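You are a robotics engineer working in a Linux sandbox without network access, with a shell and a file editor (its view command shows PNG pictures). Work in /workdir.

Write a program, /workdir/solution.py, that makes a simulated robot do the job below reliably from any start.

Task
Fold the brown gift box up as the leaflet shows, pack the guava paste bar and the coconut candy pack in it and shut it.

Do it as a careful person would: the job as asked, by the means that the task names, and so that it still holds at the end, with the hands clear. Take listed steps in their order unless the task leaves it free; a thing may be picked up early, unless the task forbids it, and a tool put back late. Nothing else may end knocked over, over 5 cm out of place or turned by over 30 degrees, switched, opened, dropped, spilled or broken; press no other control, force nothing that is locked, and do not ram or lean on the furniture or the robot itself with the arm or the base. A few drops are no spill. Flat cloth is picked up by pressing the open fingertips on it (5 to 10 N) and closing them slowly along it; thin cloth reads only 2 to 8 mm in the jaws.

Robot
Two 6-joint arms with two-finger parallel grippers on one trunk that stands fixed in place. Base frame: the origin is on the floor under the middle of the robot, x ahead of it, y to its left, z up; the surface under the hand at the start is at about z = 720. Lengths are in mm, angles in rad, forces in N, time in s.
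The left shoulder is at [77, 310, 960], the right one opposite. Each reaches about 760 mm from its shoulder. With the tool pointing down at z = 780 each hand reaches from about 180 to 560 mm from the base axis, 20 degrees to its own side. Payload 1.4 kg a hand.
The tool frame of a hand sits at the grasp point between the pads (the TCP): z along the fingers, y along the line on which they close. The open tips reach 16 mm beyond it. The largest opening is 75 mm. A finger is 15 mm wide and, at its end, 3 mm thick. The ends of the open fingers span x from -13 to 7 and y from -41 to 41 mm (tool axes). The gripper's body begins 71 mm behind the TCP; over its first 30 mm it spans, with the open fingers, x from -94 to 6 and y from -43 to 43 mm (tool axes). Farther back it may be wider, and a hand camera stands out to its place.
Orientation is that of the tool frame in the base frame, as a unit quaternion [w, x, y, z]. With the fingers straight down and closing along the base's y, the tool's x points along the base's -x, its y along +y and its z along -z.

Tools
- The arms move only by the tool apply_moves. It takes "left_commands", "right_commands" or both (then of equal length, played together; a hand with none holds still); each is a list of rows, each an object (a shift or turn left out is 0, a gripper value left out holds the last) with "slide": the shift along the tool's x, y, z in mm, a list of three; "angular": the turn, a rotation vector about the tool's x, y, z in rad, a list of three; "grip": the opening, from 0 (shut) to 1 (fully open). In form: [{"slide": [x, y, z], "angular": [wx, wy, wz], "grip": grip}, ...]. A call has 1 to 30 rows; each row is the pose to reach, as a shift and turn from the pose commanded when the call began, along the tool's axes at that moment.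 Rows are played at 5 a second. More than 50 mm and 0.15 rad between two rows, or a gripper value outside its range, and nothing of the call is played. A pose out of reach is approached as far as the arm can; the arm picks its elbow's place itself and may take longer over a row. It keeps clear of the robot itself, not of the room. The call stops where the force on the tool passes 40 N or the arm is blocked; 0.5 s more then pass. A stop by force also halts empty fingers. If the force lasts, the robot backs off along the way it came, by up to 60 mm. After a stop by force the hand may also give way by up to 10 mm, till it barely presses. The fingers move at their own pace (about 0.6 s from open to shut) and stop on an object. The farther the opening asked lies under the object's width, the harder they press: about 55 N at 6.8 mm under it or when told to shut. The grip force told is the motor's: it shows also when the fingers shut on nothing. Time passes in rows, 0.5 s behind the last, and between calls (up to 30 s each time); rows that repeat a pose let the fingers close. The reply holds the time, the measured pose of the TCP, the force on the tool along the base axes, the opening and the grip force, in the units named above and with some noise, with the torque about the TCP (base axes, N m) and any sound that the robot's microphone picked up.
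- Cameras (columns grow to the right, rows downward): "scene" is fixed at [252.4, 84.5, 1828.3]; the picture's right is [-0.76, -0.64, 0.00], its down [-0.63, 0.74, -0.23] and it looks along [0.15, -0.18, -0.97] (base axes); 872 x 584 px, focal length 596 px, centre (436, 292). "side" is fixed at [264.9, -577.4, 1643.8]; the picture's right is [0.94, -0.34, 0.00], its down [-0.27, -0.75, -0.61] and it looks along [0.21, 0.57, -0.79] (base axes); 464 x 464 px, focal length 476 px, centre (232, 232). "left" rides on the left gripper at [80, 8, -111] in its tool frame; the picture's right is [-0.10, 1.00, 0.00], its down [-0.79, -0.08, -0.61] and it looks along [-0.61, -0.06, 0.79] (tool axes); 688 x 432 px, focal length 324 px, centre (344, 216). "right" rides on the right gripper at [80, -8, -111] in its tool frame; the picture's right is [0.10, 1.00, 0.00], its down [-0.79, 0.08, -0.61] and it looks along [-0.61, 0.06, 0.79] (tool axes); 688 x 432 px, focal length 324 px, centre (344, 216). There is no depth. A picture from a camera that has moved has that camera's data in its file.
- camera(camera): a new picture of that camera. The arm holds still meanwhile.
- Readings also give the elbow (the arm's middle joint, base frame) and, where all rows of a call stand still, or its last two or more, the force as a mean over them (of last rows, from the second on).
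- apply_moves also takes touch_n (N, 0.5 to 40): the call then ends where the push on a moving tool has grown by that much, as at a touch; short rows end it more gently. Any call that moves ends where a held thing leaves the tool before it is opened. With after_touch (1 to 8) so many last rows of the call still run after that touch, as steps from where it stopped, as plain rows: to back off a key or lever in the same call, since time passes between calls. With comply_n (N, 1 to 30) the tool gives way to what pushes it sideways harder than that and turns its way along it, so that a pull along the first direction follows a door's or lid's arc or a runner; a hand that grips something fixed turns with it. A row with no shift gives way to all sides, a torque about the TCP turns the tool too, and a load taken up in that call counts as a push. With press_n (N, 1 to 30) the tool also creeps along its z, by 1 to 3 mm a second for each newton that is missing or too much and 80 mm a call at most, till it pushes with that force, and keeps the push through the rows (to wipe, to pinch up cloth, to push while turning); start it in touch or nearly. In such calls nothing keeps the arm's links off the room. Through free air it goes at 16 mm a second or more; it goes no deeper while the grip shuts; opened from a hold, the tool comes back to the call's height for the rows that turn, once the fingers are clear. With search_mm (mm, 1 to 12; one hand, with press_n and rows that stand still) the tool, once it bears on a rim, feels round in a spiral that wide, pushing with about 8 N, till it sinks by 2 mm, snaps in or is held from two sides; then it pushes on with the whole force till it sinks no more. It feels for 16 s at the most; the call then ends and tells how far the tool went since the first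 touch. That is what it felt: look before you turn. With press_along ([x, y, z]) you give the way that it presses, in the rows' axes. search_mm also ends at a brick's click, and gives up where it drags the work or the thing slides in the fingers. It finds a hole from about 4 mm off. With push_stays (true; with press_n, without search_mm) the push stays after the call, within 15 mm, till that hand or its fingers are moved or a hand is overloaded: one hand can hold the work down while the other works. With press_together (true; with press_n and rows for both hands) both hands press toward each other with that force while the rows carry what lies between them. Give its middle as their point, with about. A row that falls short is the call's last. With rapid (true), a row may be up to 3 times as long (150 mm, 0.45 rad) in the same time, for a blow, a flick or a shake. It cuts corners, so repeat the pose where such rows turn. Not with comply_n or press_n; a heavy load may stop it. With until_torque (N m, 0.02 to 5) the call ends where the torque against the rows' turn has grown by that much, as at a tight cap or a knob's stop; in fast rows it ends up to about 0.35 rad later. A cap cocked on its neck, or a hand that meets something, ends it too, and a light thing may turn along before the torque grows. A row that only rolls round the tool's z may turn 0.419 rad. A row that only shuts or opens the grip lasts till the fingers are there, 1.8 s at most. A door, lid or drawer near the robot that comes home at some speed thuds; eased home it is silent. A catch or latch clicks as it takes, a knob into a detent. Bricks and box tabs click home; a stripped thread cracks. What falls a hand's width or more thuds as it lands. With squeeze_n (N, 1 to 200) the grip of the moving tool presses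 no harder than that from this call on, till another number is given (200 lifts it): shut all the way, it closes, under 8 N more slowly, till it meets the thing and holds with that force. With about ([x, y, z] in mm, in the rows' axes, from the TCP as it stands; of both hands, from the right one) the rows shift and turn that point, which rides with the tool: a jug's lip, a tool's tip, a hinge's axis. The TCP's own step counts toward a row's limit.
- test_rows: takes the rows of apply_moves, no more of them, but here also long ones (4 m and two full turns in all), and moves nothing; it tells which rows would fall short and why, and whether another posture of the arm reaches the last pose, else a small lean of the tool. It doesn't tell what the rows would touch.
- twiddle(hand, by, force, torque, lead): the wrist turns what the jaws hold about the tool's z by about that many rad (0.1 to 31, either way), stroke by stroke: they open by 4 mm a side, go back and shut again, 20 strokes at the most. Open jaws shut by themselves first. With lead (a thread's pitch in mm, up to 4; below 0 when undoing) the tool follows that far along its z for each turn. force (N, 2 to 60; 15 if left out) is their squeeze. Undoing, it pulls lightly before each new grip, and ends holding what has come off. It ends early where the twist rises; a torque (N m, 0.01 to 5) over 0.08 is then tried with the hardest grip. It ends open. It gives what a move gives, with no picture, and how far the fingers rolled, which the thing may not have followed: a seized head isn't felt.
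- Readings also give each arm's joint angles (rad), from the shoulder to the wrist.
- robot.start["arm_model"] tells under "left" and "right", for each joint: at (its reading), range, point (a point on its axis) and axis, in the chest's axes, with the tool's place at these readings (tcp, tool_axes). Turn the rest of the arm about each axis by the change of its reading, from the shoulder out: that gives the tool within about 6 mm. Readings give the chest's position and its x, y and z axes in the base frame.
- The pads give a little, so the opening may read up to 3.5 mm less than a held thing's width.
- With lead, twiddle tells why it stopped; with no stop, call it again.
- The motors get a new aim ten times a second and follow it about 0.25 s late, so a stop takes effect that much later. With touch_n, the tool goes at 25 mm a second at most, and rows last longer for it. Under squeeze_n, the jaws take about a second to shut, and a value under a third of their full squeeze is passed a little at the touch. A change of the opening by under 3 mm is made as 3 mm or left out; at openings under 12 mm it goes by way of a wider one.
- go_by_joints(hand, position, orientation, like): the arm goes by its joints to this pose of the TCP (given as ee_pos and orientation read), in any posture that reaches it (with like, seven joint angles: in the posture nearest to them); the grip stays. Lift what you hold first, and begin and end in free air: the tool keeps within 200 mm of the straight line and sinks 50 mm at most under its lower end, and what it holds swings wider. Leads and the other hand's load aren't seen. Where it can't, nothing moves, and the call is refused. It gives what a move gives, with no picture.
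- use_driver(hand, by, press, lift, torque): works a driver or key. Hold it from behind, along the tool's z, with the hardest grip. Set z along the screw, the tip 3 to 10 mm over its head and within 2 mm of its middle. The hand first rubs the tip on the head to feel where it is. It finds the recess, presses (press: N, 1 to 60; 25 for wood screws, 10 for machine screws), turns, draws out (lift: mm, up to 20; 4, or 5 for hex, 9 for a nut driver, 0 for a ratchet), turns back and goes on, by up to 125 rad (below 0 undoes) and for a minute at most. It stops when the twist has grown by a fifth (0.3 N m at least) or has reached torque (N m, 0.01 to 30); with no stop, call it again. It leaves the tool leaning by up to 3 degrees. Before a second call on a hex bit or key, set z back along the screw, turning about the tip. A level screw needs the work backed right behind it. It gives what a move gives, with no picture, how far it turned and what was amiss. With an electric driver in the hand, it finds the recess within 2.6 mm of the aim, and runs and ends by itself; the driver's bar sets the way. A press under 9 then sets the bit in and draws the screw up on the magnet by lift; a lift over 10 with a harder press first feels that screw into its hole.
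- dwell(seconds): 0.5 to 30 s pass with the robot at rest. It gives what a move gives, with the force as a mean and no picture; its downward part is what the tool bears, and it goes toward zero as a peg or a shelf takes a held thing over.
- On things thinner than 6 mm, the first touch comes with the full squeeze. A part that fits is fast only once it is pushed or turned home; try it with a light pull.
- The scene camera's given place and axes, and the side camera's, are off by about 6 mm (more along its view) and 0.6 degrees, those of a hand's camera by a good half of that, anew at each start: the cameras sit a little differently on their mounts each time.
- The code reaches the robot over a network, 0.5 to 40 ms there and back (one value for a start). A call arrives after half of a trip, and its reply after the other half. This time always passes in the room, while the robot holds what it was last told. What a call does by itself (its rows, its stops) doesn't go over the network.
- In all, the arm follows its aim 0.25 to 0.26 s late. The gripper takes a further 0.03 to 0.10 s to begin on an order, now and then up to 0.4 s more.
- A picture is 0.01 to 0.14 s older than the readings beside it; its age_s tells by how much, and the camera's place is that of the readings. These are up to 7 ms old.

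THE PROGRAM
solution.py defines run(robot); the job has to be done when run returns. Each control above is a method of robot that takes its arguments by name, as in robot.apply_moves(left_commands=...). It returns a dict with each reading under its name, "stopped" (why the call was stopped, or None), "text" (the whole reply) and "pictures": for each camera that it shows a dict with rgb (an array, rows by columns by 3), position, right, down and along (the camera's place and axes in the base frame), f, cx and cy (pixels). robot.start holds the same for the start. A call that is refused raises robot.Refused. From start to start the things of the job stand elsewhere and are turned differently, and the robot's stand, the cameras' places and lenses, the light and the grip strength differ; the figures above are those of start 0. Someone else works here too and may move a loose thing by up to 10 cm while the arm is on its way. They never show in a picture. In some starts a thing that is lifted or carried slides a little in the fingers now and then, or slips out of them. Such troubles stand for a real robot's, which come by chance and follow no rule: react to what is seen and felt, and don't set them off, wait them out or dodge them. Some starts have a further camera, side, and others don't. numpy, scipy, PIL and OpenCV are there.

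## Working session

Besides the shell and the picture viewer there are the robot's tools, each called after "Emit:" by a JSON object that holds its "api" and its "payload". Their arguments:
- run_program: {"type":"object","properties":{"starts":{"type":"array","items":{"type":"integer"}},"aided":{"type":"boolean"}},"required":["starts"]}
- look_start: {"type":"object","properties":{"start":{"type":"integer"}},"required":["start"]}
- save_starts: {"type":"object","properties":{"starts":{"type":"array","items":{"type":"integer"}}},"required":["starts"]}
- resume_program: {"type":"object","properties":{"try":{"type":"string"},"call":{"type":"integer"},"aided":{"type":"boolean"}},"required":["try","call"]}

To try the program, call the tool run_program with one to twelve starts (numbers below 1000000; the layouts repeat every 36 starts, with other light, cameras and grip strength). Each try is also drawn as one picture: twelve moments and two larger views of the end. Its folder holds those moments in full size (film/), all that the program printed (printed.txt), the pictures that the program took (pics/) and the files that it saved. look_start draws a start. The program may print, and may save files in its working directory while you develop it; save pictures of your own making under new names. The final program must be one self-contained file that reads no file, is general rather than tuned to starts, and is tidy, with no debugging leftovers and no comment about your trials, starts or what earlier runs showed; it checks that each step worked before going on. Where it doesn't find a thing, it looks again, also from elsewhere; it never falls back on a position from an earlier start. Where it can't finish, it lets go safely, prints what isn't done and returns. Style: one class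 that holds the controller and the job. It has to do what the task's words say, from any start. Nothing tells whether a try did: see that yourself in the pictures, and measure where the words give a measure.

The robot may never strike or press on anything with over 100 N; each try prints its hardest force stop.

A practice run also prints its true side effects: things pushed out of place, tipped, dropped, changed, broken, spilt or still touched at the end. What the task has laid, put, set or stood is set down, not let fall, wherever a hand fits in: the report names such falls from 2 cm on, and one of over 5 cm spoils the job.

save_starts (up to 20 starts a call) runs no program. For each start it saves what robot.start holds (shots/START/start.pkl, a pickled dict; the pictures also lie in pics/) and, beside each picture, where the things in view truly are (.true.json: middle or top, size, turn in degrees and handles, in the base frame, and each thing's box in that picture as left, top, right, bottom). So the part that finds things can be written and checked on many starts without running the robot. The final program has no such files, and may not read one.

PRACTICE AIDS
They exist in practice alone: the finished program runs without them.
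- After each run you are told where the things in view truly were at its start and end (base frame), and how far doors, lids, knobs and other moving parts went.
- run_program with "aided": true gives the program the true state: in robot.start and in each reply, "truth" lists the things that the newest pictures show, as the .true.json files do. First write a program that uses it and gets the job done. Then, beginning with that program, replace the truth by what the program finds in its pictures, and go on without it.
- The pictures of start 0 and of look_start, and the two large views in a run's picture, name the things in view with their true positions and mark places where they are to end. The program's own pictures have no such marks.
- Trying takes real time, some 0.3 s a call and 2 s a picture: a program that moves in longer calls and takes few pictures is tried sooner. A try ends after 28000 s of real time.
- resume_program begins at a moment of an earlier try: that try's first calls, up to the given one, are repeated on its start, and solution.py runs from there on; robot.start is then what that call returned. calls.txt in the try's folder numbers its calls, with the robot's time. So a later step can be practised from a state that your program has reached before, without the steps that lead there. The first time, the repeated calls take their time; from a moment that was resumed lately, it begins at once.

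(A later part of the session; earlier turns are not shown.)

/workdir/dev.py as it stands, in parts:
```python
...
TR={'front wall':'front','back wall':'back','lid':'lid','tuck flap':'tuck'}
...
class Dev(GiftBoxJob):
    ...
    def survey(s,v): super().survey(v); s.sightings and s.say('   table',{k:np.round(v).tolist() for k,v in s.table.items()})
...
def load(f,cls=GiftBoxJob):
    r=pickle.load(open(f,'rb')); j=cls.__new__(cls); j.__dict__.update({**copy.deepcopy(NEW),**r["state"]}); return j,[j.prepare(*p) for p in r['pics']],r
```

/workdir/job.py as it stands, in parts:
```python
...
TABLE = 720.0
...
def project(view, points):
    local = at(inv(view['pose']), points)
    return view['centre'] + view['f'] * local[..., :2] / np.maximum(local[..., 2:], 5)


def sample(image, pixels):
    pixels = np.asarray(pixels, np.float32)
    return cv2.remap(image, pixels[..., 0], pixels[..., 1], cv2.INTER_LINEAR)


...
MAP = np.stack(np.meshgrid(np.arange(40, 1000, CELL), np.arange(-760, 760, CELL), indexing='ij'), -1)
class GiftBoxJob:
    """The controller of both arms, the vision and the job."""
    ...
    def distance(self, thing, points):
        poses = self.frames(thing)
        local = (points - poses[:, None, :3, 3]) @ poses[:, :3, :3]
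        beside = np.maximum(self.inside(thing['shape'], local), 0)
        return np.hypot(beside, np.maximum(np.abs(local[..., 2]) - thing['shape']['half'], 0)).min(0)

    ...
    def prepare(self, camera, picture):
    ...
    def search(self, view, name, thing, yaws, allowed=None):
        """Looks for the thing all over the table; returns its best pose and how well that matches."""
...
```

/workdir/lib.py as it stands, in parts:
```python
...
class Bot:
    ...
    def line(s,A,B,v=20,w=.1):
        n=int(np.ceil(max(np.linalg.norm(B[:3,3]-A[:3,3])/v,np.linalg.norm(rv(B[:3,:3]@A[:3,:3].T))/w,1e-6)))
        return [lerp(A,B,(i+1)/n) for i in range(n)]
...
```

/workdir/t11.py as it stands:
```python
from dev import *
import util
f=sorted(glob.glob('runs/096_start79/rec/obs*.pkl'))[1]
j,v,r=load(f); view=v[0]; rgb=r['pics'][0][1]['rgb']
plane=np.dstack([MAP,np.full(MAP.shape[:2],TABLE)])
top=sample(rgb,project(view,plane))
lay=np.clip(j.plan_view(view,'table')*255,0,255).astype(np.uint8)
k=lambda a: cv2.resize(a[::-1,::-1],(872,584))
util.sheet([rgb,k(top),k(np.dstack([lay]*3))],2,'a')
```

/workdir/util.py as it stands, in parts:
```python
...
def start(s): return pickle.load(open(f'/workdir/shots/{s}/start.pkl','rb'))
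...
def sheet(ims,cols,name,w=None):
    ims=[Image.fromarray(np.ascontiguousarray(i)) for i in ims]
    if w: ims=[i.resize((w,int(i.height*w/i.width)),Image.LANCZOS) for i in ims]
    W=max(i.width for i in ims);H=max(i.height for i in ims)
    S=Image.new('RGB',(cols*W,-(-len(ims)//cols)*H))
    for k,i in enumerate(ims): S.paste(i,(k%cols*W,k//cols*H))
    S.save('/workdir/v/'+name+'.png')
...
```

```bash
cd /workdir && cat src/d_sight.py && cat src/h_job.py && sed -n 120,200p dev.py && cat util.py
```

```text
    # ---- Calibration: the flat blank is the target that ties the cameras and both arms together.

    def find_fingertips(self, hand, views):
        """Corrects the hand camera's mount by where it sees the open fingers."""
        points, tangents = [], []
        for side in (1, -1):
            corners = FINGER_OUTLINE * (1, side, 1) + (0, side * self.opening(hand) / 2, 0)
            for a, b, count in zip(corners, corners[1:], (14, 6, 8, 8)):
                points += list(a + np.linspace(0.15, 0.85, count)[:, None] * (b - a))
                tangents += [unit(b - a)] * count
        view = {**views[0], 'pose': self.mount[hand]}
        gx, gy = (np.mean([v['slopes'][axis] for v in views], 0) for axis in (0, 1))

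        def score(shifts):
            shifted = np.array(points) + np.atleast_2d(shifts)[:, None]
            pixels = project(view, shifted)
            along = unit(project(view, shifted + tangents) - pixels)
            slope = sample(gx, pixels) * along[..., 1:] - sample(gy, pixels) * along[..., :1]
            return np.sqrt(norm(slope) + 1e-3).mean(-1)

        across = np.arange(-9, 9.1, 0.6)
        shifts = np.stack(np.meshgrid(across, across, np.arange(-9, 9.1, 1.5)), -1).reshape(-1, 3)
        shifts = shifts @ self.mount[hand][:3, :3].T
        rough = shifts[score(shifts).argmax()]
        simplex = rough + 0.6 * np.eye(4, 3)
        self.mount[hand][:3, 3] -= minimize(lambda shift: -score(shift)[0], rough, method='Nelder-Mead',
                                            options=dict(initial_simplex=simplex, xatol=0.02)).x

    def sighting(self, view):
        """The camera's pose relative to the flat blank, with its weight; None if too little is seen."""
        box, camera = self.box, view['camera']
        yaws = place_of(box['pose'])[2] + np.arange(-9, 10, 3)
        near = norm(MAP - box['pose'][:2, 3]) < 380
        guess = box['pose'] @ inv(self.search(view, 'box', box, yaws, near)[0]) @ view['pose']
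        if camera in HANDS:
            trials = [self.fit([{**view, 'pose': pose}], 'box', box, {}, (30, 20, 12, 8, 5, 3, 3), slack=[(25, 6)])
                      for pose in (view['pose'], guess)]
            noise = np.repeat((1.0, 0.005), 3)
        else:
            trials = [self.fit([view], 'box', box, {}, (5, 3, 3), slack=[(10, 0.8)])]
            noise = np.repeat((0.3, 0.0002), 3)
        pose, weight, count = max((trial[1][0] for trial in trials), key=lambda found: found[2])
        if count < max(50, 0.6 * self.edges({**view, 'pose': pose}, box)['free'].sum()):
            return None
        spread = np.linalg.inv(weight + 1e-6 * np.eye(6)) + np.diag(noise ** 2)
        joints = self.q[camera] - self.error[camera][:6] if camera in HANDS else None
        return dict(camera=camera, joints=joints, given=view['given'], seen=inv(box['pose']) @ pose,
                    weight=np.linalg.cholesky(np.linalg.inv(spread)).T)

    def adjust(self):
        """Fits the errors of the arms and the cameras to all sightings."""
        sigma = np.r_[ERROR_SPREAD, ERROR_SPREAD, 7, 7, 7, np.radians([0.6] * 3)]

        def misses(x):
            errors = x[:len(sigma)] * sigma
            self.error = dict(left=errors[:18], right=errors[18:36], scene=errors[36:])
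            parts = [x[:len(sigma)]]
            for (place, sightings), shift in zip(self.sightings, x[len(sigma):].reshape(-1, 3)):
                blank = on_table(*place + shift)
                for sighting in sightings:
                    camera, seen = sighting['camera'], blank @ sighting['seen']
                    pose = sighting['given']
                    if camera in HANDS:
                        pose = self.chain(camera, sighting['joints'] + self.error[camera][:6])[0]
                    pose = self.camera_pose(camera, pose)
                    miss = sighting['weight'] @ np.r_[at(pose, FOCUS) - at(seen, FOCUS),
                                                      turn_of(pose[:3, :3] @ seen[:3, :3].T)]
                    parts.append(miss / (1 + miss @ miss / 30) ** 0.25)
            return np.concatenate(parts)

        x = least_squares(misses, np.zeros(len(sigma) + 3 * len(self.sightings)), method='lm', ftol=1e-4).x
        misses(x)
        self.box['pose'] = on_table(*self.sightings[-1][0] + x[-3:])
        self.calibrated = {hand: self.error[hand].copy() for hand in HANDS}
        self.update_poses()

    def viewpoint(self, hand, azimuth, tilt, roll, height):
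        """A pose with this lean from which the hand's camera sees the blank, or None."""
        s = SIGN[hand]
        rotation = lean(s * azimuth, tilt, s * roll)
        camera = frame(rotation, (0, 0, height), TIP) @ self.mount[hand]
        ahead = camera[:2, 3] + camera[:2, 2] * min(camera[2, 3] / max(-camera[2, 2], 0.01), 330)
        ideal = at(self.box['pose'], (0, 30, 0))[:2] - ahead
        for share in np.arange(0, 0.9, 0.1):
            pose = frame(rotation, (*ideal + share * ((400, -s * 150) - ideal), TABLE + height), TIP)
            q, margin = self.posture(hand, pose)
            if margin > 0.08 and self.clearance(hand, q, OPEN) > 25:
                return pose
        return None

    def calibrate(self, leans):
        """Looks at the flat blank from several poses of each hand."""
        self.observe()
        place, sightings = place_of(self.box['pose']), []
        for hand in HANDS:
            views = []
            for entry in leans:
                pose = self.viewpoint(hand, *entry)
                if pose is not None:
                    self.travel(hand, pose, OPEN)
                    self.wait(0.5)
                    views.append(self.view(hand))
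                    sightings.append(self.sighting(views[-1]))
            if views and not self.sightings:
                self.find_fingertips(hand, views)
            self.withdraw(hand, wide=True)
        before = self.box['pose']
        scene = self.observe()[0]
        moved = np.abs(place_of(inv(before) @ self.box['pose'])).max() > 2.5
        sightings = [sighting for sighting in sightings + [self.sighting(scene)] if sighting]
        cameras = [sighting['camera'] for sighting in sightings]
        if moved or 'scene' not in cameras or min(map(cameras.count, HANDS)) < 3:
            raise Setback('the blank moved or was not seen well')
        self.sightings.append((place, sightings))
        self.adjust()

    # ---- Keeping track of the things.

    def observe(self, *hands, unsure=()):
        """Updates the box from new pictures, and each given arm's model for the place where it stands.

        unsure: the creases that may have changed much.
        """
        for hand in hands:
            if hand != self.holder():
                self.error[hand] = self.calibrated[hand].copy()
        self.update_poses()
        views = [self.view(camera) for camera in ('scene', *hands)]
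        self.fit_box(views, unsure)
        self.scene = views[0]
        if self.grasp:
            self.grasp['crease'] = inv(self.pose[self.holder()]) @ self.hinge('front', 0)
        return views

    def fit_box(self, views, unsure):
        box, scene = self.box, views[0]
        if not self.grasp:
            yaws = place_of(box['pose'])[2] + np.arange(-40, 41, 5)
            near = (norm(MAP - box['pose'][:2, 3]) < 420) & (MAP[..., 0] < self.table['leaflet'][0] - 8)
            (box, [(*_, support)]), (elsewhere, [(*_, rival)]) = (
                self.fit([scene], 'box', {**box, 'pose': pose}, {}, (6, 4, 3), (8, 5))
                for pose in (box['pose'], self.search(scene, 'box', box, yaws, near)[0]))
            box = elsewhere if rival > support + 8 else box
        for ranges in ((10, 6, 4, 3, 3), (6, 4, 3)):
            spread = {name: 4 for name, angle in box['angles'].items() if angle and name not in self.fixed()}
            slack = [(1e-3, 1e-3)] + [(2.5, 0.7)] * (len(views) - 1)
            fitted, cameras = self.fit(views, 'box', box, spread, ranges, (4, 2), slack)
            seen = [{**view, 'pose': pose} for view, (pose, _, _) in zip(views, cameras)]
            box, unsure = self.sweep(seen, fitted, [name for name in unsure if name not in self.fixed()]), ()
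            if box is fitted:
                break
        self.box.update(box)
        for view, (pose, _, _) in zip(views[1:], cameras[1:]):
            if view['camera'] != self.holder():
                self.correct_arm(view['camera'], pose @ inv(view['pose']))

    def measure_lid(self, views):
        """Sets the lid to the angle at which its print looks the same from both hands."""
        x, y = np.meshgrid(np.arange(-72, 72, 0.75), np.arange(3, 97, 0.75))
        face = np.dstack([x, y, np.full(x.shape, -1.5)])
        cameras = [{**view, 'pose': self.camera_pose(view['camera'], self.pose[view['camera']])} for view in views]

        def likeness(angle):
            points = at(self.hinge('lid', angle), face)
            a, b = (sample(view['log'][..., 1], project(view, points)) for view in cameras)
            a, b = (np.clip(patch - cv2.GaussianBlur(patch, (0, 0), 4), -0.1, 0.1) for patch in (a, b))
            return cv2.matchTemplate(a, b[6:-6, 6:-6], cv2.TM_CCOEFF_NORMED).max()

        score, angle = max((likeness(angle), angle) for angle in np.arange(60, 98, 0.5))
        if score > 0.45:
            self.expect(lid=angle)

    def fixed(self):
        """The creases that a hand or a locked side wall holds at a known angle."""
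        names = ['front'] * bool(self.grasp or self.latched) + ['back'] * bool(self.latched)
        return names + [f'{side} {name}' for side in self.latched for name in SIDE_CREASES]

    def correct_arm(self, hand, change):
        base = self.arm[hand]['points'][0]
        pose = change @ twist(self.error[hand][6:12], base)
        self.error[hand][6:12] = np.r_[at(pose, base) - base, turn_of(pose[:3, :3])]
        self.update_poses()

    def look_again(self, *hands):
        """A last look before a hand touches the box; a box that has been moved calls for a new approach."""
        before = self.box['pose']
        self.observe(*hands)
        if np.abs(place_of(inv(before) @ self.box['pose'])).max() > 10:
            raise Setback('the box has been moved')

    def spot_pack(self, name, view, near=None):
        """Looks for a pack in a picture; returns it and how well it matches."""
        foot, low, high = self.table['leaflet']
        x, y = MAP[..., 0], MAP[..., 1]
        allowed = (x > self.table['front']) & (x < foot + 150 * ((y < low - 30) | (y > high + 30)))
        if near is not None:
            allowed &= norm(MAP - near) < 200
        pack = dict(shape=SHAPES[name], pose=on_table(*(near if near is not None else (450, 0)), 0), angles={})
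        pack['pose'], score = self.search(view, name, pack, range(0, 180, 10), allowed)
        ranges = (12, 8, 5, 3) if view['camera'] in HANDS else (4, 3, 3)
        return self.fit([view], name, pack, {}, ranges, (8, 6))[0], score

    def find_pack(self, name):
        """Searches with the fixed cameras, with the hands out of their way, then with the hands' own cameras."""
        hands = [hand for hand in HANDS if hand != self.holder()]

        def views():
            for wide in (True, False):
                self.withdraw(*hands, wide=wide)
                yield from (self.view(camera) for camera in ('scene', 'side') if camera in self.robot.start['pictures'])
            for hand in hands:
                for x, y in itertools.product((340, 470), (170, 400)):
                    pose = frame(lean(0, 0), (x, -SIGN[hand] * y, TABLE + 170), TIP)
                    q, margin = self.posture(hand, pose)
                    if margin > 0.05 and self.clearance(hand, q, OPEN) > 20:
                        self.travel(hand, pose, OPEN)
                        yield self.view(hand)
                self.withdraw(hand)

        found, best = None, 0.42
        for view in views():
            pack, score = self.spot_pack(name, view)
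            if score > best:
                found, best = pack, score
            if best > 0.62:
                break
        self.withdraw(*hands)
        if not found:
            raise Setback(f'the {name} is not to be seen')
        self.things[name] = found

    def explore(self):
        """Finds the blank, the table, the leaflet and the packs, and calibrates the arms roughly."""
        scene = self.prepare('scene', self.robot.start['pictures']['scene'])
        for again in (False, True):
            if again:
                self.withdraw(*HANDS, wide=True)
                scene = self.view('scene')
            self.box['pose'], score = self.search(scene, 'box', self.box, range(0, 360, 6))
            self.survey(scene)
        if score < 0.45:
            raise Setback('the blank is not to be seen')
        self.calibrate(ROUGH_LEANS)
        self.survey(self.scene)

    # ---- The job.

    def back_off(self):
        """After a setback: sets down or lets go of all but the box's wall, and takes the free hands away."""
        for name in PACKS:
            if self.in_fingers(name):
                self.put_back(name)
            elif self.things.get(name, {}).get('held'):
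                del self.things[name]
        if self.grasp and not 0.8 < self.opening(self.holder()) < 5:
            self.grasp = None
        hands = [hand for hand in HANDS if hand != self.holder()]
        for hand in hands:
            if self.clearance(hand, self.q[hand], self.opening(hand)) < 25:
                width = min(self.opening(hand) + 12, OPEN) if self.opening(hand) > 0.8 else 0
                pose = self.pose[hand]
                ways = backed(pose, 70), raised(backed(pose, 35), 50), raised(pose, 70)
                away = next((way for way in ways if self.ik(hand, way)[1] > 0.03), ways[-1])
                self.move(hand, (pose, width, 4), (away, width), squeeze_n=200)
        self.withdraw(*hands)
        self.observe(*hands if self.sightings else (), unsure=list(self.box['angles']) if self.lead else ())

    def recover(self):
        for _ in range(3):
            try:
                return self.back_off()
            except Setback as setback:
                print(f'The hands are not clear yet: {setback}.')

    def until(self, aim, done, step, *arguments, tries=3, tidy=True):
        """Repeats a step till its aim is seen to be reached."""
        for _ in range(tries):
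            if done():
                return
            try:
                if tidy:
                    self.make_room()
                if not done():
                    step(*arguments)
            except Setback as setback:
                print(f'Trying again to {aim}: {setback}.')
                self.recover()
        if not done():
            raise RuntimeError(f'could not {aim}')

    def fold(self, name, least, step, *arguments, tries=4):
        self.begun.add(name)
        self.until(f'fold the {name} panel', lambda: self.angle(name) > least, step, *arguments, tries=tries)

    def place_blank(self, distance=20, angle=8):
        self.until('turn the blank', lambda: self.lies_at(self.flat_place(), distance, angle), self.stroke, tries=9)

    def on_flat(self, step, *arguments):
        self.place_blank()
        step(*arguments)

    def work(self):
        self.until('find the blank', lambda: self.sightings, self.explore, tidy=False)
        self.lead = self.lead or ('right' if self.box['pose'][0, 0] < 0 else 'left')
        lead, second = self.lead, OTHER[self.lead]
        self.place_blank(14, 6)
        self.until('calibrate the arms', lambda: len(self.sightings) > 1, self.calibrate, FINE_LEANS)
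        self.fold('front', 16, self.on_flat, self.pinch_up, 'front', tries=7)
        self.fold('tuck', 11, self.on_flat, self.pinch_up, 'tuck', tries=7)
        self.fold('back', 68, self.on_flat, self.raise_back)
        for hand in (lead, second):
            for ear in (f'{hand} back ear', f'{hand} front ear'):
                self.fold(ear, 74, self.fold_ear, hand, ear)
            self.until(f'lock the {hand} side wall', lambda: hand in self.latched, self.build_side, hand)
        self.fold('tuck', 45, self.fold_tuck, second)
        for name in PACKS:
            self.until(f'pack the {name}', lambda: name in self.packed, self.pack, name, tries=4)
        for hand in ('right', 'left'):
            self.fold(f'{hand} wing', 84, self.fold_wing, hand)
        self.until('shut the lid', lambda: self.angle('lid') > 90, self.shut_lid, 'right', tries=4)

    def run(self):
        try:
            self.work()
            print('The box is folded, packed and shut.')
        except (RuntimeError, Setback) as trouble:
            print(f'Not done: {trouble}.')
            self.let_go()

    def let_go(self):
        try:
            self.release_box()
        except Setback:
            self.grasp = None
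        self.recover()


def run(robot):
    GiftBoxJob(robot).run()
        if r is None: s.say('   no sighting',view['camera'])
        return r
    def find_fingertips(s,hand,views):
        m=s.mount[hand][:3,3].copy(); super().find_fingertips(hand,views); s.say('   tips',hand,m-s.mount[hand][:3,3])
    def adjust(s):
        t=time.process_time(); super().adjust()
        out=[]
        for g in s.sightings[-1][1]:
            c=g['camera']; pose=s.camera_pose(c,s.chain(c,g['joints']+s.error[c][:6])[0] if c in HANDS else g['given']); seen=s.box['pose']@g['seen']
            out.append('%s%.1f'%(c[0],norm(at(pose,FOCUS)-at(seen,FOCUS))))
        s.say('   adjust %.0fs'%(time.process_time()-t),*out)
        for h in HANDS: e=s.error[h]; s.say('   ',h,np.degrees(e[:6]),e[6:9],np.degrees(e[9:12]),e[12:15],np.degrees(e[15:]))
        if 'box' in s.robot.T: s.say('    box err',place_of(inv(true_box(s.robot.T)[0])@s.box['pose']),'scene',s.error['scene'][:3],np.degrees(s.error['scene'][3:]))
    def survey(s,v): super().survey(v); s.sightings and s.say('   table',{k:np.round(v).tolist() for k,v in s.table.items()})
    def spot_pack(s,name,view,*a,**k):
        p,score=super().spot_pack(name,view,*a,**k); t=s.robot.T.get(name); txt=''
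        if view['camera']!='scene': pickle.dump(dict(state=s.state(),pics=s.raw[-1:],name=name,args=a,T=copy.deepcopy(s.robot.T)),open('rec/pack%03d.pkl'%s.robot.n,'wb'))
        if t: e=place_of(p['pose'])-(*t['centre'][:2],t['yaw']); e[2]=(e[2]+90)%180-90; txt=f'err{e}'+' old'*bool(t.get('old'))
        if view['camera']!='scene' or s.o.get('packs') or (score>.62 and t and norm(e[:2])>20): s.say('   pack',name[:5],view['camera'],'%.2f'%score,place_of(p['pose']),txt)
        return p,score
def main(robot,cls=Dev,**o):
    j=cls(robot,**o)
    try: j.run()
    except Stop: pass
    except Exception: j.say([l.strip() for l in traceback.format_exc().split('\n') if 'File' in l][-4:],traceback.format_exc().split('\n')[-2]); print('EXCEPTION')
    j.say('END cpu %.0f'%time.process_time())
def load(f,cls=GiftBoxJob):
    r=pickle.load(open(f,'rb')); j=cls.__new__(cls); j.__dict__.update({**copy.deepcopy(NEW),**r["state"]}); return j,[j.prepare(*p) for p in r['pics']],r
import json,glob,pickle,numpy as np,cv2
from PIL import Image
def start(s): return pickle.load(open(f'/workdir/shots/{s}/start.pkl','rb'))
def truth(s):
    things={}
    for f in glob.glob(f'/workdir/shots/{s}/pics/*.true.json'):
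        for t in json.load(open(f))['things']: things.setdefault(t['name'],t)
    return things
def proj(p,P):
    d=np.asarray(P,float)-p['position']
    z=d@p['along']
    return np.stack([p['cx']+p['f']*(d@p['right'])/z,p['cy']+p['f']*(d@p['down'])/z],-1)
def rect(p,c,yaw,z,xr,yr,k):
    xs=np.arange(xr[0],xr[1],1/k); ys=np.arange(yr[1],yr[0],-1/k)
    X,Y=np.meshgrid(xs,ys); a=np.radians(yaw)
    P=np.stack([c[0]+X*np.cos(a)-Y*np.sin(a),c[1]+X*np.sin(a)+Y*np.cos(a),0*X+z],-1)
    uv=proj(p,P).astype(np.float32)
    return cv2.remap(p['rgb'],uv[...,0]-.5,uv[...,1]-.5,cv2.INTER_CUBIC)
def sheet(ims,cols,name,w=None):
    ims=[Image.fromarray(np.ascontiguousarray(i)) for i in ims]
    if w: ims=[i.resize((w,int(i.height*w/i.width)),Image.LANCZOS) for i in ims]
    W=max(i.width for i in ims);H=max(i.height for i in ims)
    S=Image.new('RGB',(cols*W,-(-len(ims)//cols)*H))
    for k,i in enumerate(ims): S.paste(i,(k%cols*W,k//cols*H))
    S.save('/workdir/v/'+name+'.png')
def data(n): return pickle.load(open(glob.glob(f'/workdir/runs/{n:03d}_*/data.pkl')[0],'rb'))
```

```bash
cd /workdir && cat > t12.py <<'EOF'
from dev import *
import util
f=sorted(glob.glob('runs/096_start79/rec/obs*.pkl'))[1]
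j,v,r=load(f)
for k,t in r['T'].items():
    if k not in TR: print(k,t)
print(j.table)
print(len(glob.glob('runs/*/rec/obs*.pkl')), len(set(p.split('/')[1].split('_')[1] for p in glob.glob('runs/*/rec/obs*.pkl'))))
EOF
python t12.py; python t11.py; df -h . | tail -1
```

```text
box {'name': 'brown gift box', 'centre': [520.0, -36.0, 721.0], 'size': [176.0, 103.0, 3.0], 'yaw': 102.0, 'tilt': 0, 'foot_top_z': [720.0, 723.0]}
guava paste bar {'name': 'guava paste bar', 'centre': [497.0, 243.0, 730.0], 'size': [110.0, 48.0, 20.0], 'yaw': 7.0, 'tilt': 0, 'foot_top_z': [720.0, 740.0]}
inside {'name': 'brown gift box inside', 'top': [516.0, -37.0, 723.0], 'size': [132.0, 76.0], 'yaw': 102.0}
coconut candy pack {'name': 'coconut candy pack', 'centre': [537.0, -293.0, 729.0], 'size': [118.0, 50.0, 18.0], 'yaw': 1.0, 'tilt': 0, 'foot_top_z': [720.0, 738.0]}
{'front': np.float64(116.0), 'sides': (np.float64(-552.0), np.float64(628.0)), 'leaflet': (np.float64(546.0), -330, 330)}
2772 49
/dev/vda        252G   19G   63G  24% /
```

View /workdir/v/a.png

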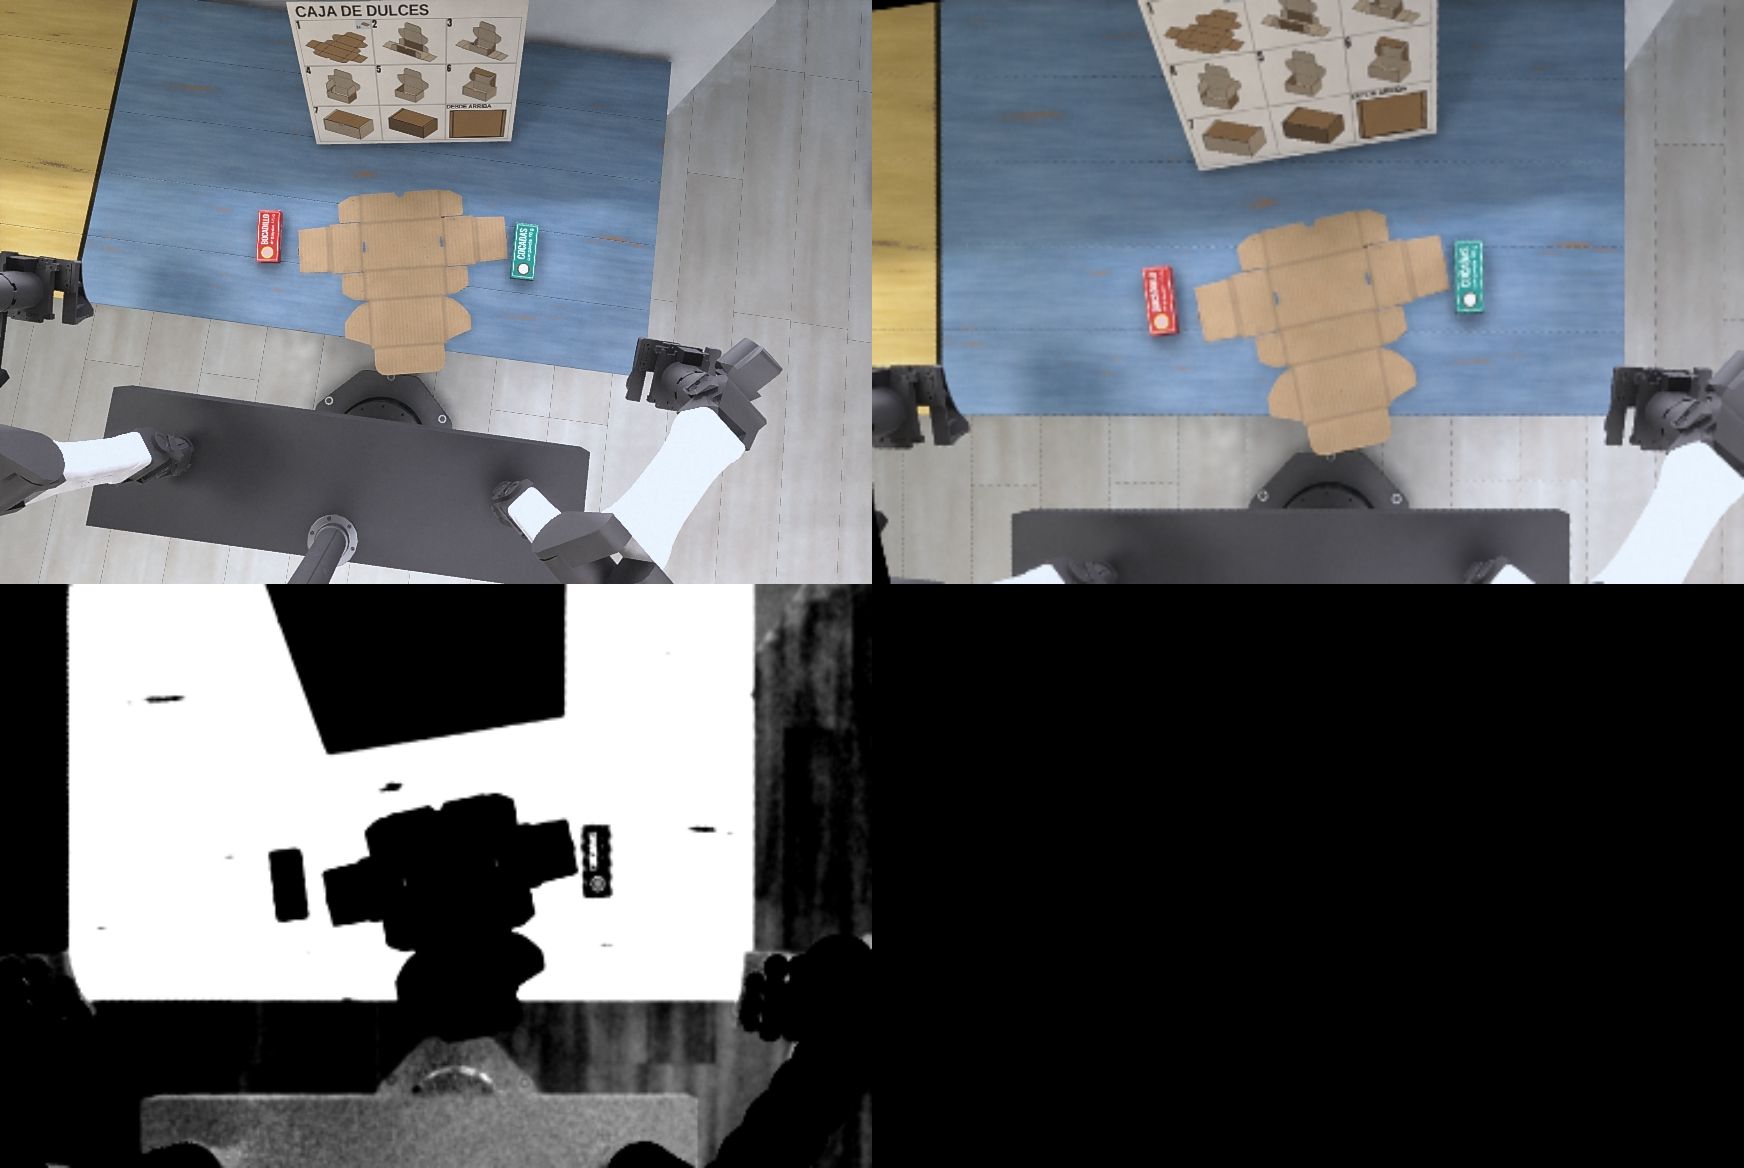

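```bash
cd /workdir && cat > t13.py <<'EOF'
from dev import *
import util
class R:
    def __init__(s,st): s.start=st
def starts():
    out={}
    for n in range(36):
        try: out[n]=util.start(n)
        except Exception: pass
    for d in sorted(glob.glob('runs/*/rec/ck0.pkl')):
        n=int(d.split('/')[1].split('start')[1])
        if n not in out: out[n]=pickle.load(open(d,'rb'))['start']
    return out
if __name__=='__main__':
  for n,st in starts().items():
    j=GiftBoxJob(R(st)); v=j.prepare('scene',st['pictures']['scene'])
    j.box['pose'],sc=j.search(v,'box',j.box,range(0,360,6))
    plane=np.dstack([MAP,np.full(MAP.shape[:2],TABLE)]); px=project(v,plane)
    L=sample(v['log'],px); warm=L[...,0]-L[...,2]; green=L[...,1]-(L[...,0]+L[...,2])/2
    clear=sample(v['clear'],px)>0
    x,y=MAP[...,0],MAP[...,1]
    t=clear&(x>380)&(x<650)&(abs(y)<500); tw=np.percentile(warm[t],25); t&=warm<tw+.2
    c=(j.distance(j.box,plane.reshape(-1,3)).reshape(x.shape)<.1)&clear
    p=clear&(x<130)&(abs(y)<250)
    j.survey(v)
    print(n,'table %.2f %.2f %.2f g %.2f'%(*np.percentile(warm[t],(5,50,95)),np.median(green[t])),'card %.2f %.2f g %.2f'%(*np.percentile(warm[c],(10,50)),np.median(green[c])),'plate %.2f'%(np.median(warm[p]) if p.any() else 9),'sc %.2f'%sc,int(j.table['front']),np.round(j.table['leaflet']).astype(int))
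EOF
python t13.py
```

```text
0 table -0.22 -0.18 -0.14 g 0.03 card 0.56 0.60 g 0.05 plate 0.16 sc 0.92 280 [ 724 -396   44]
1 table -0.21 -0.17 -0.08 g 0.01 card 0.55 0.59 g 0.03 plate 0.15 sc 0.82 176 [ 647 -320  156]
2 table -0.26 -0.19 -0.09 g 0.01 card 0.54 0.58 g 0.04 plate 0.09 sc 0.92 216 [ 668 -324  136]
3 table -0.29 -0.24 -0.19 g 0.02 card 0.47 0.51 g 0.05 plate 0.09 sc 0.85 212 [ 660 -304  156]
4 table -0.30 -0.25 -0.20 g 0.01 card 0.47 0.49 g 0.04 plate 0.08 sc 0.72 208 [ 656 -164  300]
5 table -0.27 -0.23 -0.17 g 0.02 card 0.47 0.58 g 0.05 plate 0.14 sc 0.68 224 [ 664 -204  240]
6 table -0.31 -0.24 -0.19 g 0.01 card 0.44 0.53 g 0.04 plate 0.11 sc 0.78 204 [ 624 -172  288]
7 table -0.18 -0.15 -0.09 g 0.01 card 0.60 0.63 g 0.05 plate 0.21 sc 0.91 332 [ 740 -244  320]
8 table -0.34 -0.25 -0.19 g 0.00 card 0.34 0.49 g 0.02 plate 0.10 sc 0.58 220 [ 700 -360  260]
9 table -0.36 -0.30 -0.25 g 0.02 card 0.42 0.46 g 0.05 plate 0.05 sc 0.84 260 [ 688 -232  388]
10 table -0.29 -0.25 -0.20 g 0.02 card 0.50 0.53 g 0.05 plate 0.12 sc 0.90 328 [ 804 -284  372]
11 table -0.29 -0.24 -0.20 g 0.03 card 0.35 0.49 g 0.06 plate 0.10 sc 0.68 316 [ 740 -408   56]
12 table -0.19 -0.15 -0.11 g 0.03 card 0.59 0.63 g 0.06 plate 0.22 sc 0.80 272 [ 704 -276  172]
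13 table -0.32 -0.26 -0.20 g 0.02 card 0.48 0.51 g 0.04 plate 0.10 sc 0.94 276 [ 744 -268  188]
14 table -0.27 -0.21 -0.16 g 0.02 card 0.51 0.54 g 0.04 plate 0.08 sc 0.90 256 [ 697 -192  284]
15 table -0.38 -0.26 -0.21 g 0.03 card 0.43 0.47 g 0.04 plate 0.05 sc 0.67 160 [ 652 -292  348]
16 table -0.27 -0.23 -0.19 g 0.04 card 0.45 0.54 g 0.07 plate 0.13 sc 0.68 204 [ 624 -396   64]
17 table -0.22 -0.14 -0.09 g 0.00 card 0.56 0.60 g 0.03 plate 0.19 sc 0.94 220 [ 702 -360  288]
18 table -0.27 -0.21 -0.15 g 0.01 card 0.51 0.53 g 0.04 plate 0.11 sc 0.90 312 [ 792 -360  304]
19 table -0.28 -0.23 -0.16 g -0.01 card 0.47 0.50 g 0.02 plate 0.09 sc 0.94 212 [ 604 -232  220]
20 table -0.28 -0.22 -0.10 g 0.03 card 0.46 0.52 g 0.06 plate 0.10 sc 0.81 172 [ 612 -176  284]
21 table -0.25 -0.20 -0.11 g -0.00 card 0.50 0.57 g 0.03 plate 0.11 sc 0.93 176 [ 644 -208  244]
22 table -0.32 -0.27 -0.21 g 0.00 card 0.43 0.52 g 0.03 plate 0.08 sc 0.66 328 [ 784 -304  352]
23 table -0.37 -0.31 -0.26 g 0.01 card 0.18 0.45 g 0.03 plate 0.01 sc 0.68 268 [ 676 -116  352]
24 table -0.32 -0.25 -0.20 g 0.00 card 0.45 0.48 g 0.03 plate 0.03 sc 0.86 216 [ 680 -300  164]
25 table -0.37 -0.32 -0.27 g 0.02 card 0.44 0.47 g 0.04 plate 0.03 sc 0.90 260 [ 684 -356  116]
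26 table -0.24 -0.19 -0.14 g 0.03 card 0.47 0.54 g 0.06 plate 0.14 sc 0.71 360 [ 832 -288  372]
27 table -0.29 -0.22 -0.15 g 0.01 card 0.46 0.57 g 0.04 plate 0.17 sc 0.78 212 [ 684 -232  344]
28 table -0.37 -0.34 -0.25 g -0.02 card 0.39 0.41 g 0.01 plate -0.00 sc 0.77 248 [ 712 -160  304]
29 table -0.23 -0.19 -0.15 g 0.03 card 0.56 0.60 g 0.06 plate 0.14 sc 0.77 172 [ 652 -288  168]
30 table -0.25 -0.22 -0.17 g -0.01 card 0.51 0.56 g 0.01 plate 0.11 sc 0.84 212 [ 680 -200  256]
31 table -0.19 -0.15 -0.10 g 0.00 card 0.57 0.60 g 0.03 plate 0.24 sc 0.91 324 [ 746 -288  156]
32 table -0.21 -0.16 -0.11 g 0.04 card 0.55 0.58 g 0.07 plate 0.19 sc 0.91 308 [ 784 -272  184]
33 table -0.30 -0.23 -0.17 g 0.01 card 0.52 0.55 g 0.03 plate 0.12 sc 0.83 212 [ 644 -288  168]
34 table -0.34 -0.28 -0.20 g 0.01 card 0.48 0.51 g 0.04 plate 0.05 sc 0.88 228 [ 676 -420  192]
35 table -0.24 -0.20 -0.16 g 0.00 card 0.45 0.51 g 0.03 plate 0.12 sc 0.92 312 [ 776 -356  272]
103 table -0.29 -0.26 -0.21 g 0.04 card 0.50 0.52 g 0.06 plate 0.08 sc 0.89 320 [ 748 -292  156]
37 table -0.35 -0.31 -0.28 g 0.02 card 0.38 0.48 g 0.04 plate 0.03 sc 0.85 164 [ 644 -288  376]
39 table -0.38 -0.28 -0.22 g 0.01 card 0.43 0.46 g 0.02 plate 0.02 sc 0.82 216 [ 668 -272  188]
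41 table -0.45 -0.39 -0.34 g 0.02 card 0.35 0.38 g 0.04 plate -0.06 sc 0.80 204 [ 680 -208  256]
44 table -0.38 -0.34 -0.30 g 0.03 card 0.39 0.42 g 0.06 plate -0.01 sc 0.88 216 [ 700 -192  464]
45 table -0.26 -0.21 -0.16 g -0.00 card 0.49 0.56 g 0.02 plate 0.15 sc 0.63 268 [ 724 -260  308]
47 table -0.30 -0.26 -0.22 g 0.00 card 0.48 0.50 g 0.03 plate 0.06 sc 0.89 308 [ 743 -400  156]
48 table -0.30 -0.26 -0.22 g 0.02 card 0.45 0.48 g 0.04 plate 0.07 sc 0.81 260 [ 720 -456  164]
49 table -0.27 -0.21 -0.16 g 0.01 card 0.56 0.59 g 0.04 plate 0.15 sc 0.93 260 [ 732 -244  400]
50 table -0.25 -0.21 -0.16 g 0.01 card 0.35 0.53 g 0.05 plate 0.11 sc 0.56 264 [ 704 -208  256]
51 table -0.18 -0.14 -0.08 g 0.01 card 0.60 0.65 g 0.04 plate 0.23 sc 0.83 164 [ 644 -292  168]
52 table -0.26 -0.21 -0.17 g 0.02 card 0.43 0.55 g 0.04 plate 0.12 sc 0.77 208 [ 628 -396   56]
57 table -0.27 -0.21 -0.16 g 0.01 card 0.52 0.55 g 0.04 plate 0.11 sc 0.71 184 [ 620 -192  252]
56 table -0.19 -0.14 0.04 g -0.02 card 0.54 0.59 g 0.02 plate 0.18 sc 0.85 180 [ 612 -244  304]
58 table -0.19 -0.15 -0.10 g 0.01 card 0.56 0.60 g 0.04 plate 0.19 sc 0.84 308 [ 764 -324  128]
59 table -0.37 -0.30 -0.21 g 0.02 card 0.43 0.46 g 0.04 plate 0.05 sc 0.91 276 [684 -84 396]
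61 table -0.26 -0.23 -0.18 g 0.00 card 0.48 0.51 g 0.03 plate 0.08 sc 0.90 264 [ 676 -332  228]
63 table -0.36 -0.33 -0.27 g -0.01 card 0.38 0.44 g 0.02 plate 0.03 sc 0.82 224 [ 700 -240  416]
64 table -0.32 -0.28 -0.23 g 0.00 card 0.41 0.52 g 0.03 plate 0.10 sc 0.53 264 [ 732 -160  292]
66 table -0.37 -0.31 -0.26 g 0.02 card 0.42 0.45 g 0.05 plate 0.02 sc 0.65 196 [ 660 -188  452]
68 table -0.30 -0.22 -0.17 g 0.03 card 0.49 0.54 g 0.06 plate 0.11 sc 0.94 316 [ 808 -216  432]
69 table -0.36 -0.30 -0.22 g -0.02 card 0.43 0.46 g 0.01 plate 0.03 sc 0.88 216 [ 640 -280  168]
70 table -0.30 -0.26 -0.17 g 0.01 card 0.45 0.56 g 0.04 plate 0.12 sc 0.68 224 [ 672 -284  168]
71 table -0.42 -0.34 -0.29 g 0.02 card 0.36 0.42 g 0.04 plate -0.02 sc 0.87 308 [ 776 -188  260]
101 table -0.43 -0.37 -0.21 g 0.02 card 0.22 0.37 g 0.04 plate -0.06 sc 0.63 196 [ 640 -256  384]
102 table -0.30 -0.22 -0.12 g 0.01 card 0.46 0.55 g 0.04 plate 0.10 sc 0.59 216 [ 680 -196  260]
72 table -0.30 -0.25 -0.20 g 0.01 card 0.45 0.48 g 0.03 plate 0.07 sc 0.89 268 [ 708 -400   44]
74 table -0.31 -0.26 -0.21 g -0.00 card 0.46 0.50 g 0.02 plate 0.07 sc 0.89 208 [ 656 -340  112]
78 table -0.26 -0.22 -0.16 g 0.01 card 0.51 0.55 g 0.03 plate 0.15 sc 0.93 216 [ 636 -104  360]
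79 table -0.44 -0.39 -0.33 g -0.00 card 0.31 0.35 g 0.02 plate -0.06 sc 0.67 132 [ 562 -330  330]
82 table -0.32 -0.25 -0.19 g 0.01 card 0.47 0.50 g 0.04 plate 0.08 sc 0.91 316 [ 800 -288  368]
89 table -0.26 -0.16 -0.11 g -0.01 card 0.46 0.56 g 0.01 plate 0.13 sc 0.56 224 [ 712 -196  460]
90 table -0.39 -0.31 -0.26 g 0.03 card 0.44 0.47 g 0.06 plate 0.03 sc 0.89 316 [ 804 -372  284]
91 table -0.38 -0.35 -0.30 g 0.02 card 0.40 0.42 g 0.05 plate -0.00 sc 0.91 196 [ 608 -236  228]
96 table -0.22 -0.18 -0.14 g 0.02 card 0.57 0.60 g 0.05 plate 0.17 sc 0.84 232 [ 662 -330  330]
98 table -0.30 -0.24 -0.15 g 0.00 card 0.49 0.52 g 0.03 plate 0.13 sc 0.89 368 [ 836 -492  136]
```

```bash
cd /workdir && cat > t14.py <<'EOF'
from t13 import *
S=starts(); ims=[]
for n in map(int,sys.argv[1:]):
    st=S[n]; j=GiftBoxJob(R(st)); v=j.prepare('scene',st['pictures']['scene']); rgb=st['pictures']['scene']['rgb']
    j.box['pose'],sc=j.search(v,'box',j.box,range(0,360,6)); j.survey(v)
    plane=np.dstack([MAP,np.full(MAP.shape[:2],TABLE)])
    top=sample(rgb,project(v,plane)).copy()
    c=lambda x,y:(int((y+760)/4),int((x-40)/4))
    t=j.table; cv2.line(top,c(t['front'],t['sides'][0]),c(t['front'],t['sides'][1]),(255,0,0),1)
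    f,a,b=t['leaflet']; cv2.line(top,c(f,a),c(f,b),(255,0,255),1)
    top=np.ascontiguousarray(top[::-1,::-1]); cv2.putText(top,str(n),(4,14),0,.5,(0,0,0),2)
    ims.append(top)
util.sheet(ims,4,'a')
EOF
python t14.py 96 79 56 8 19 15 59 98
```

```text
(no output)
```

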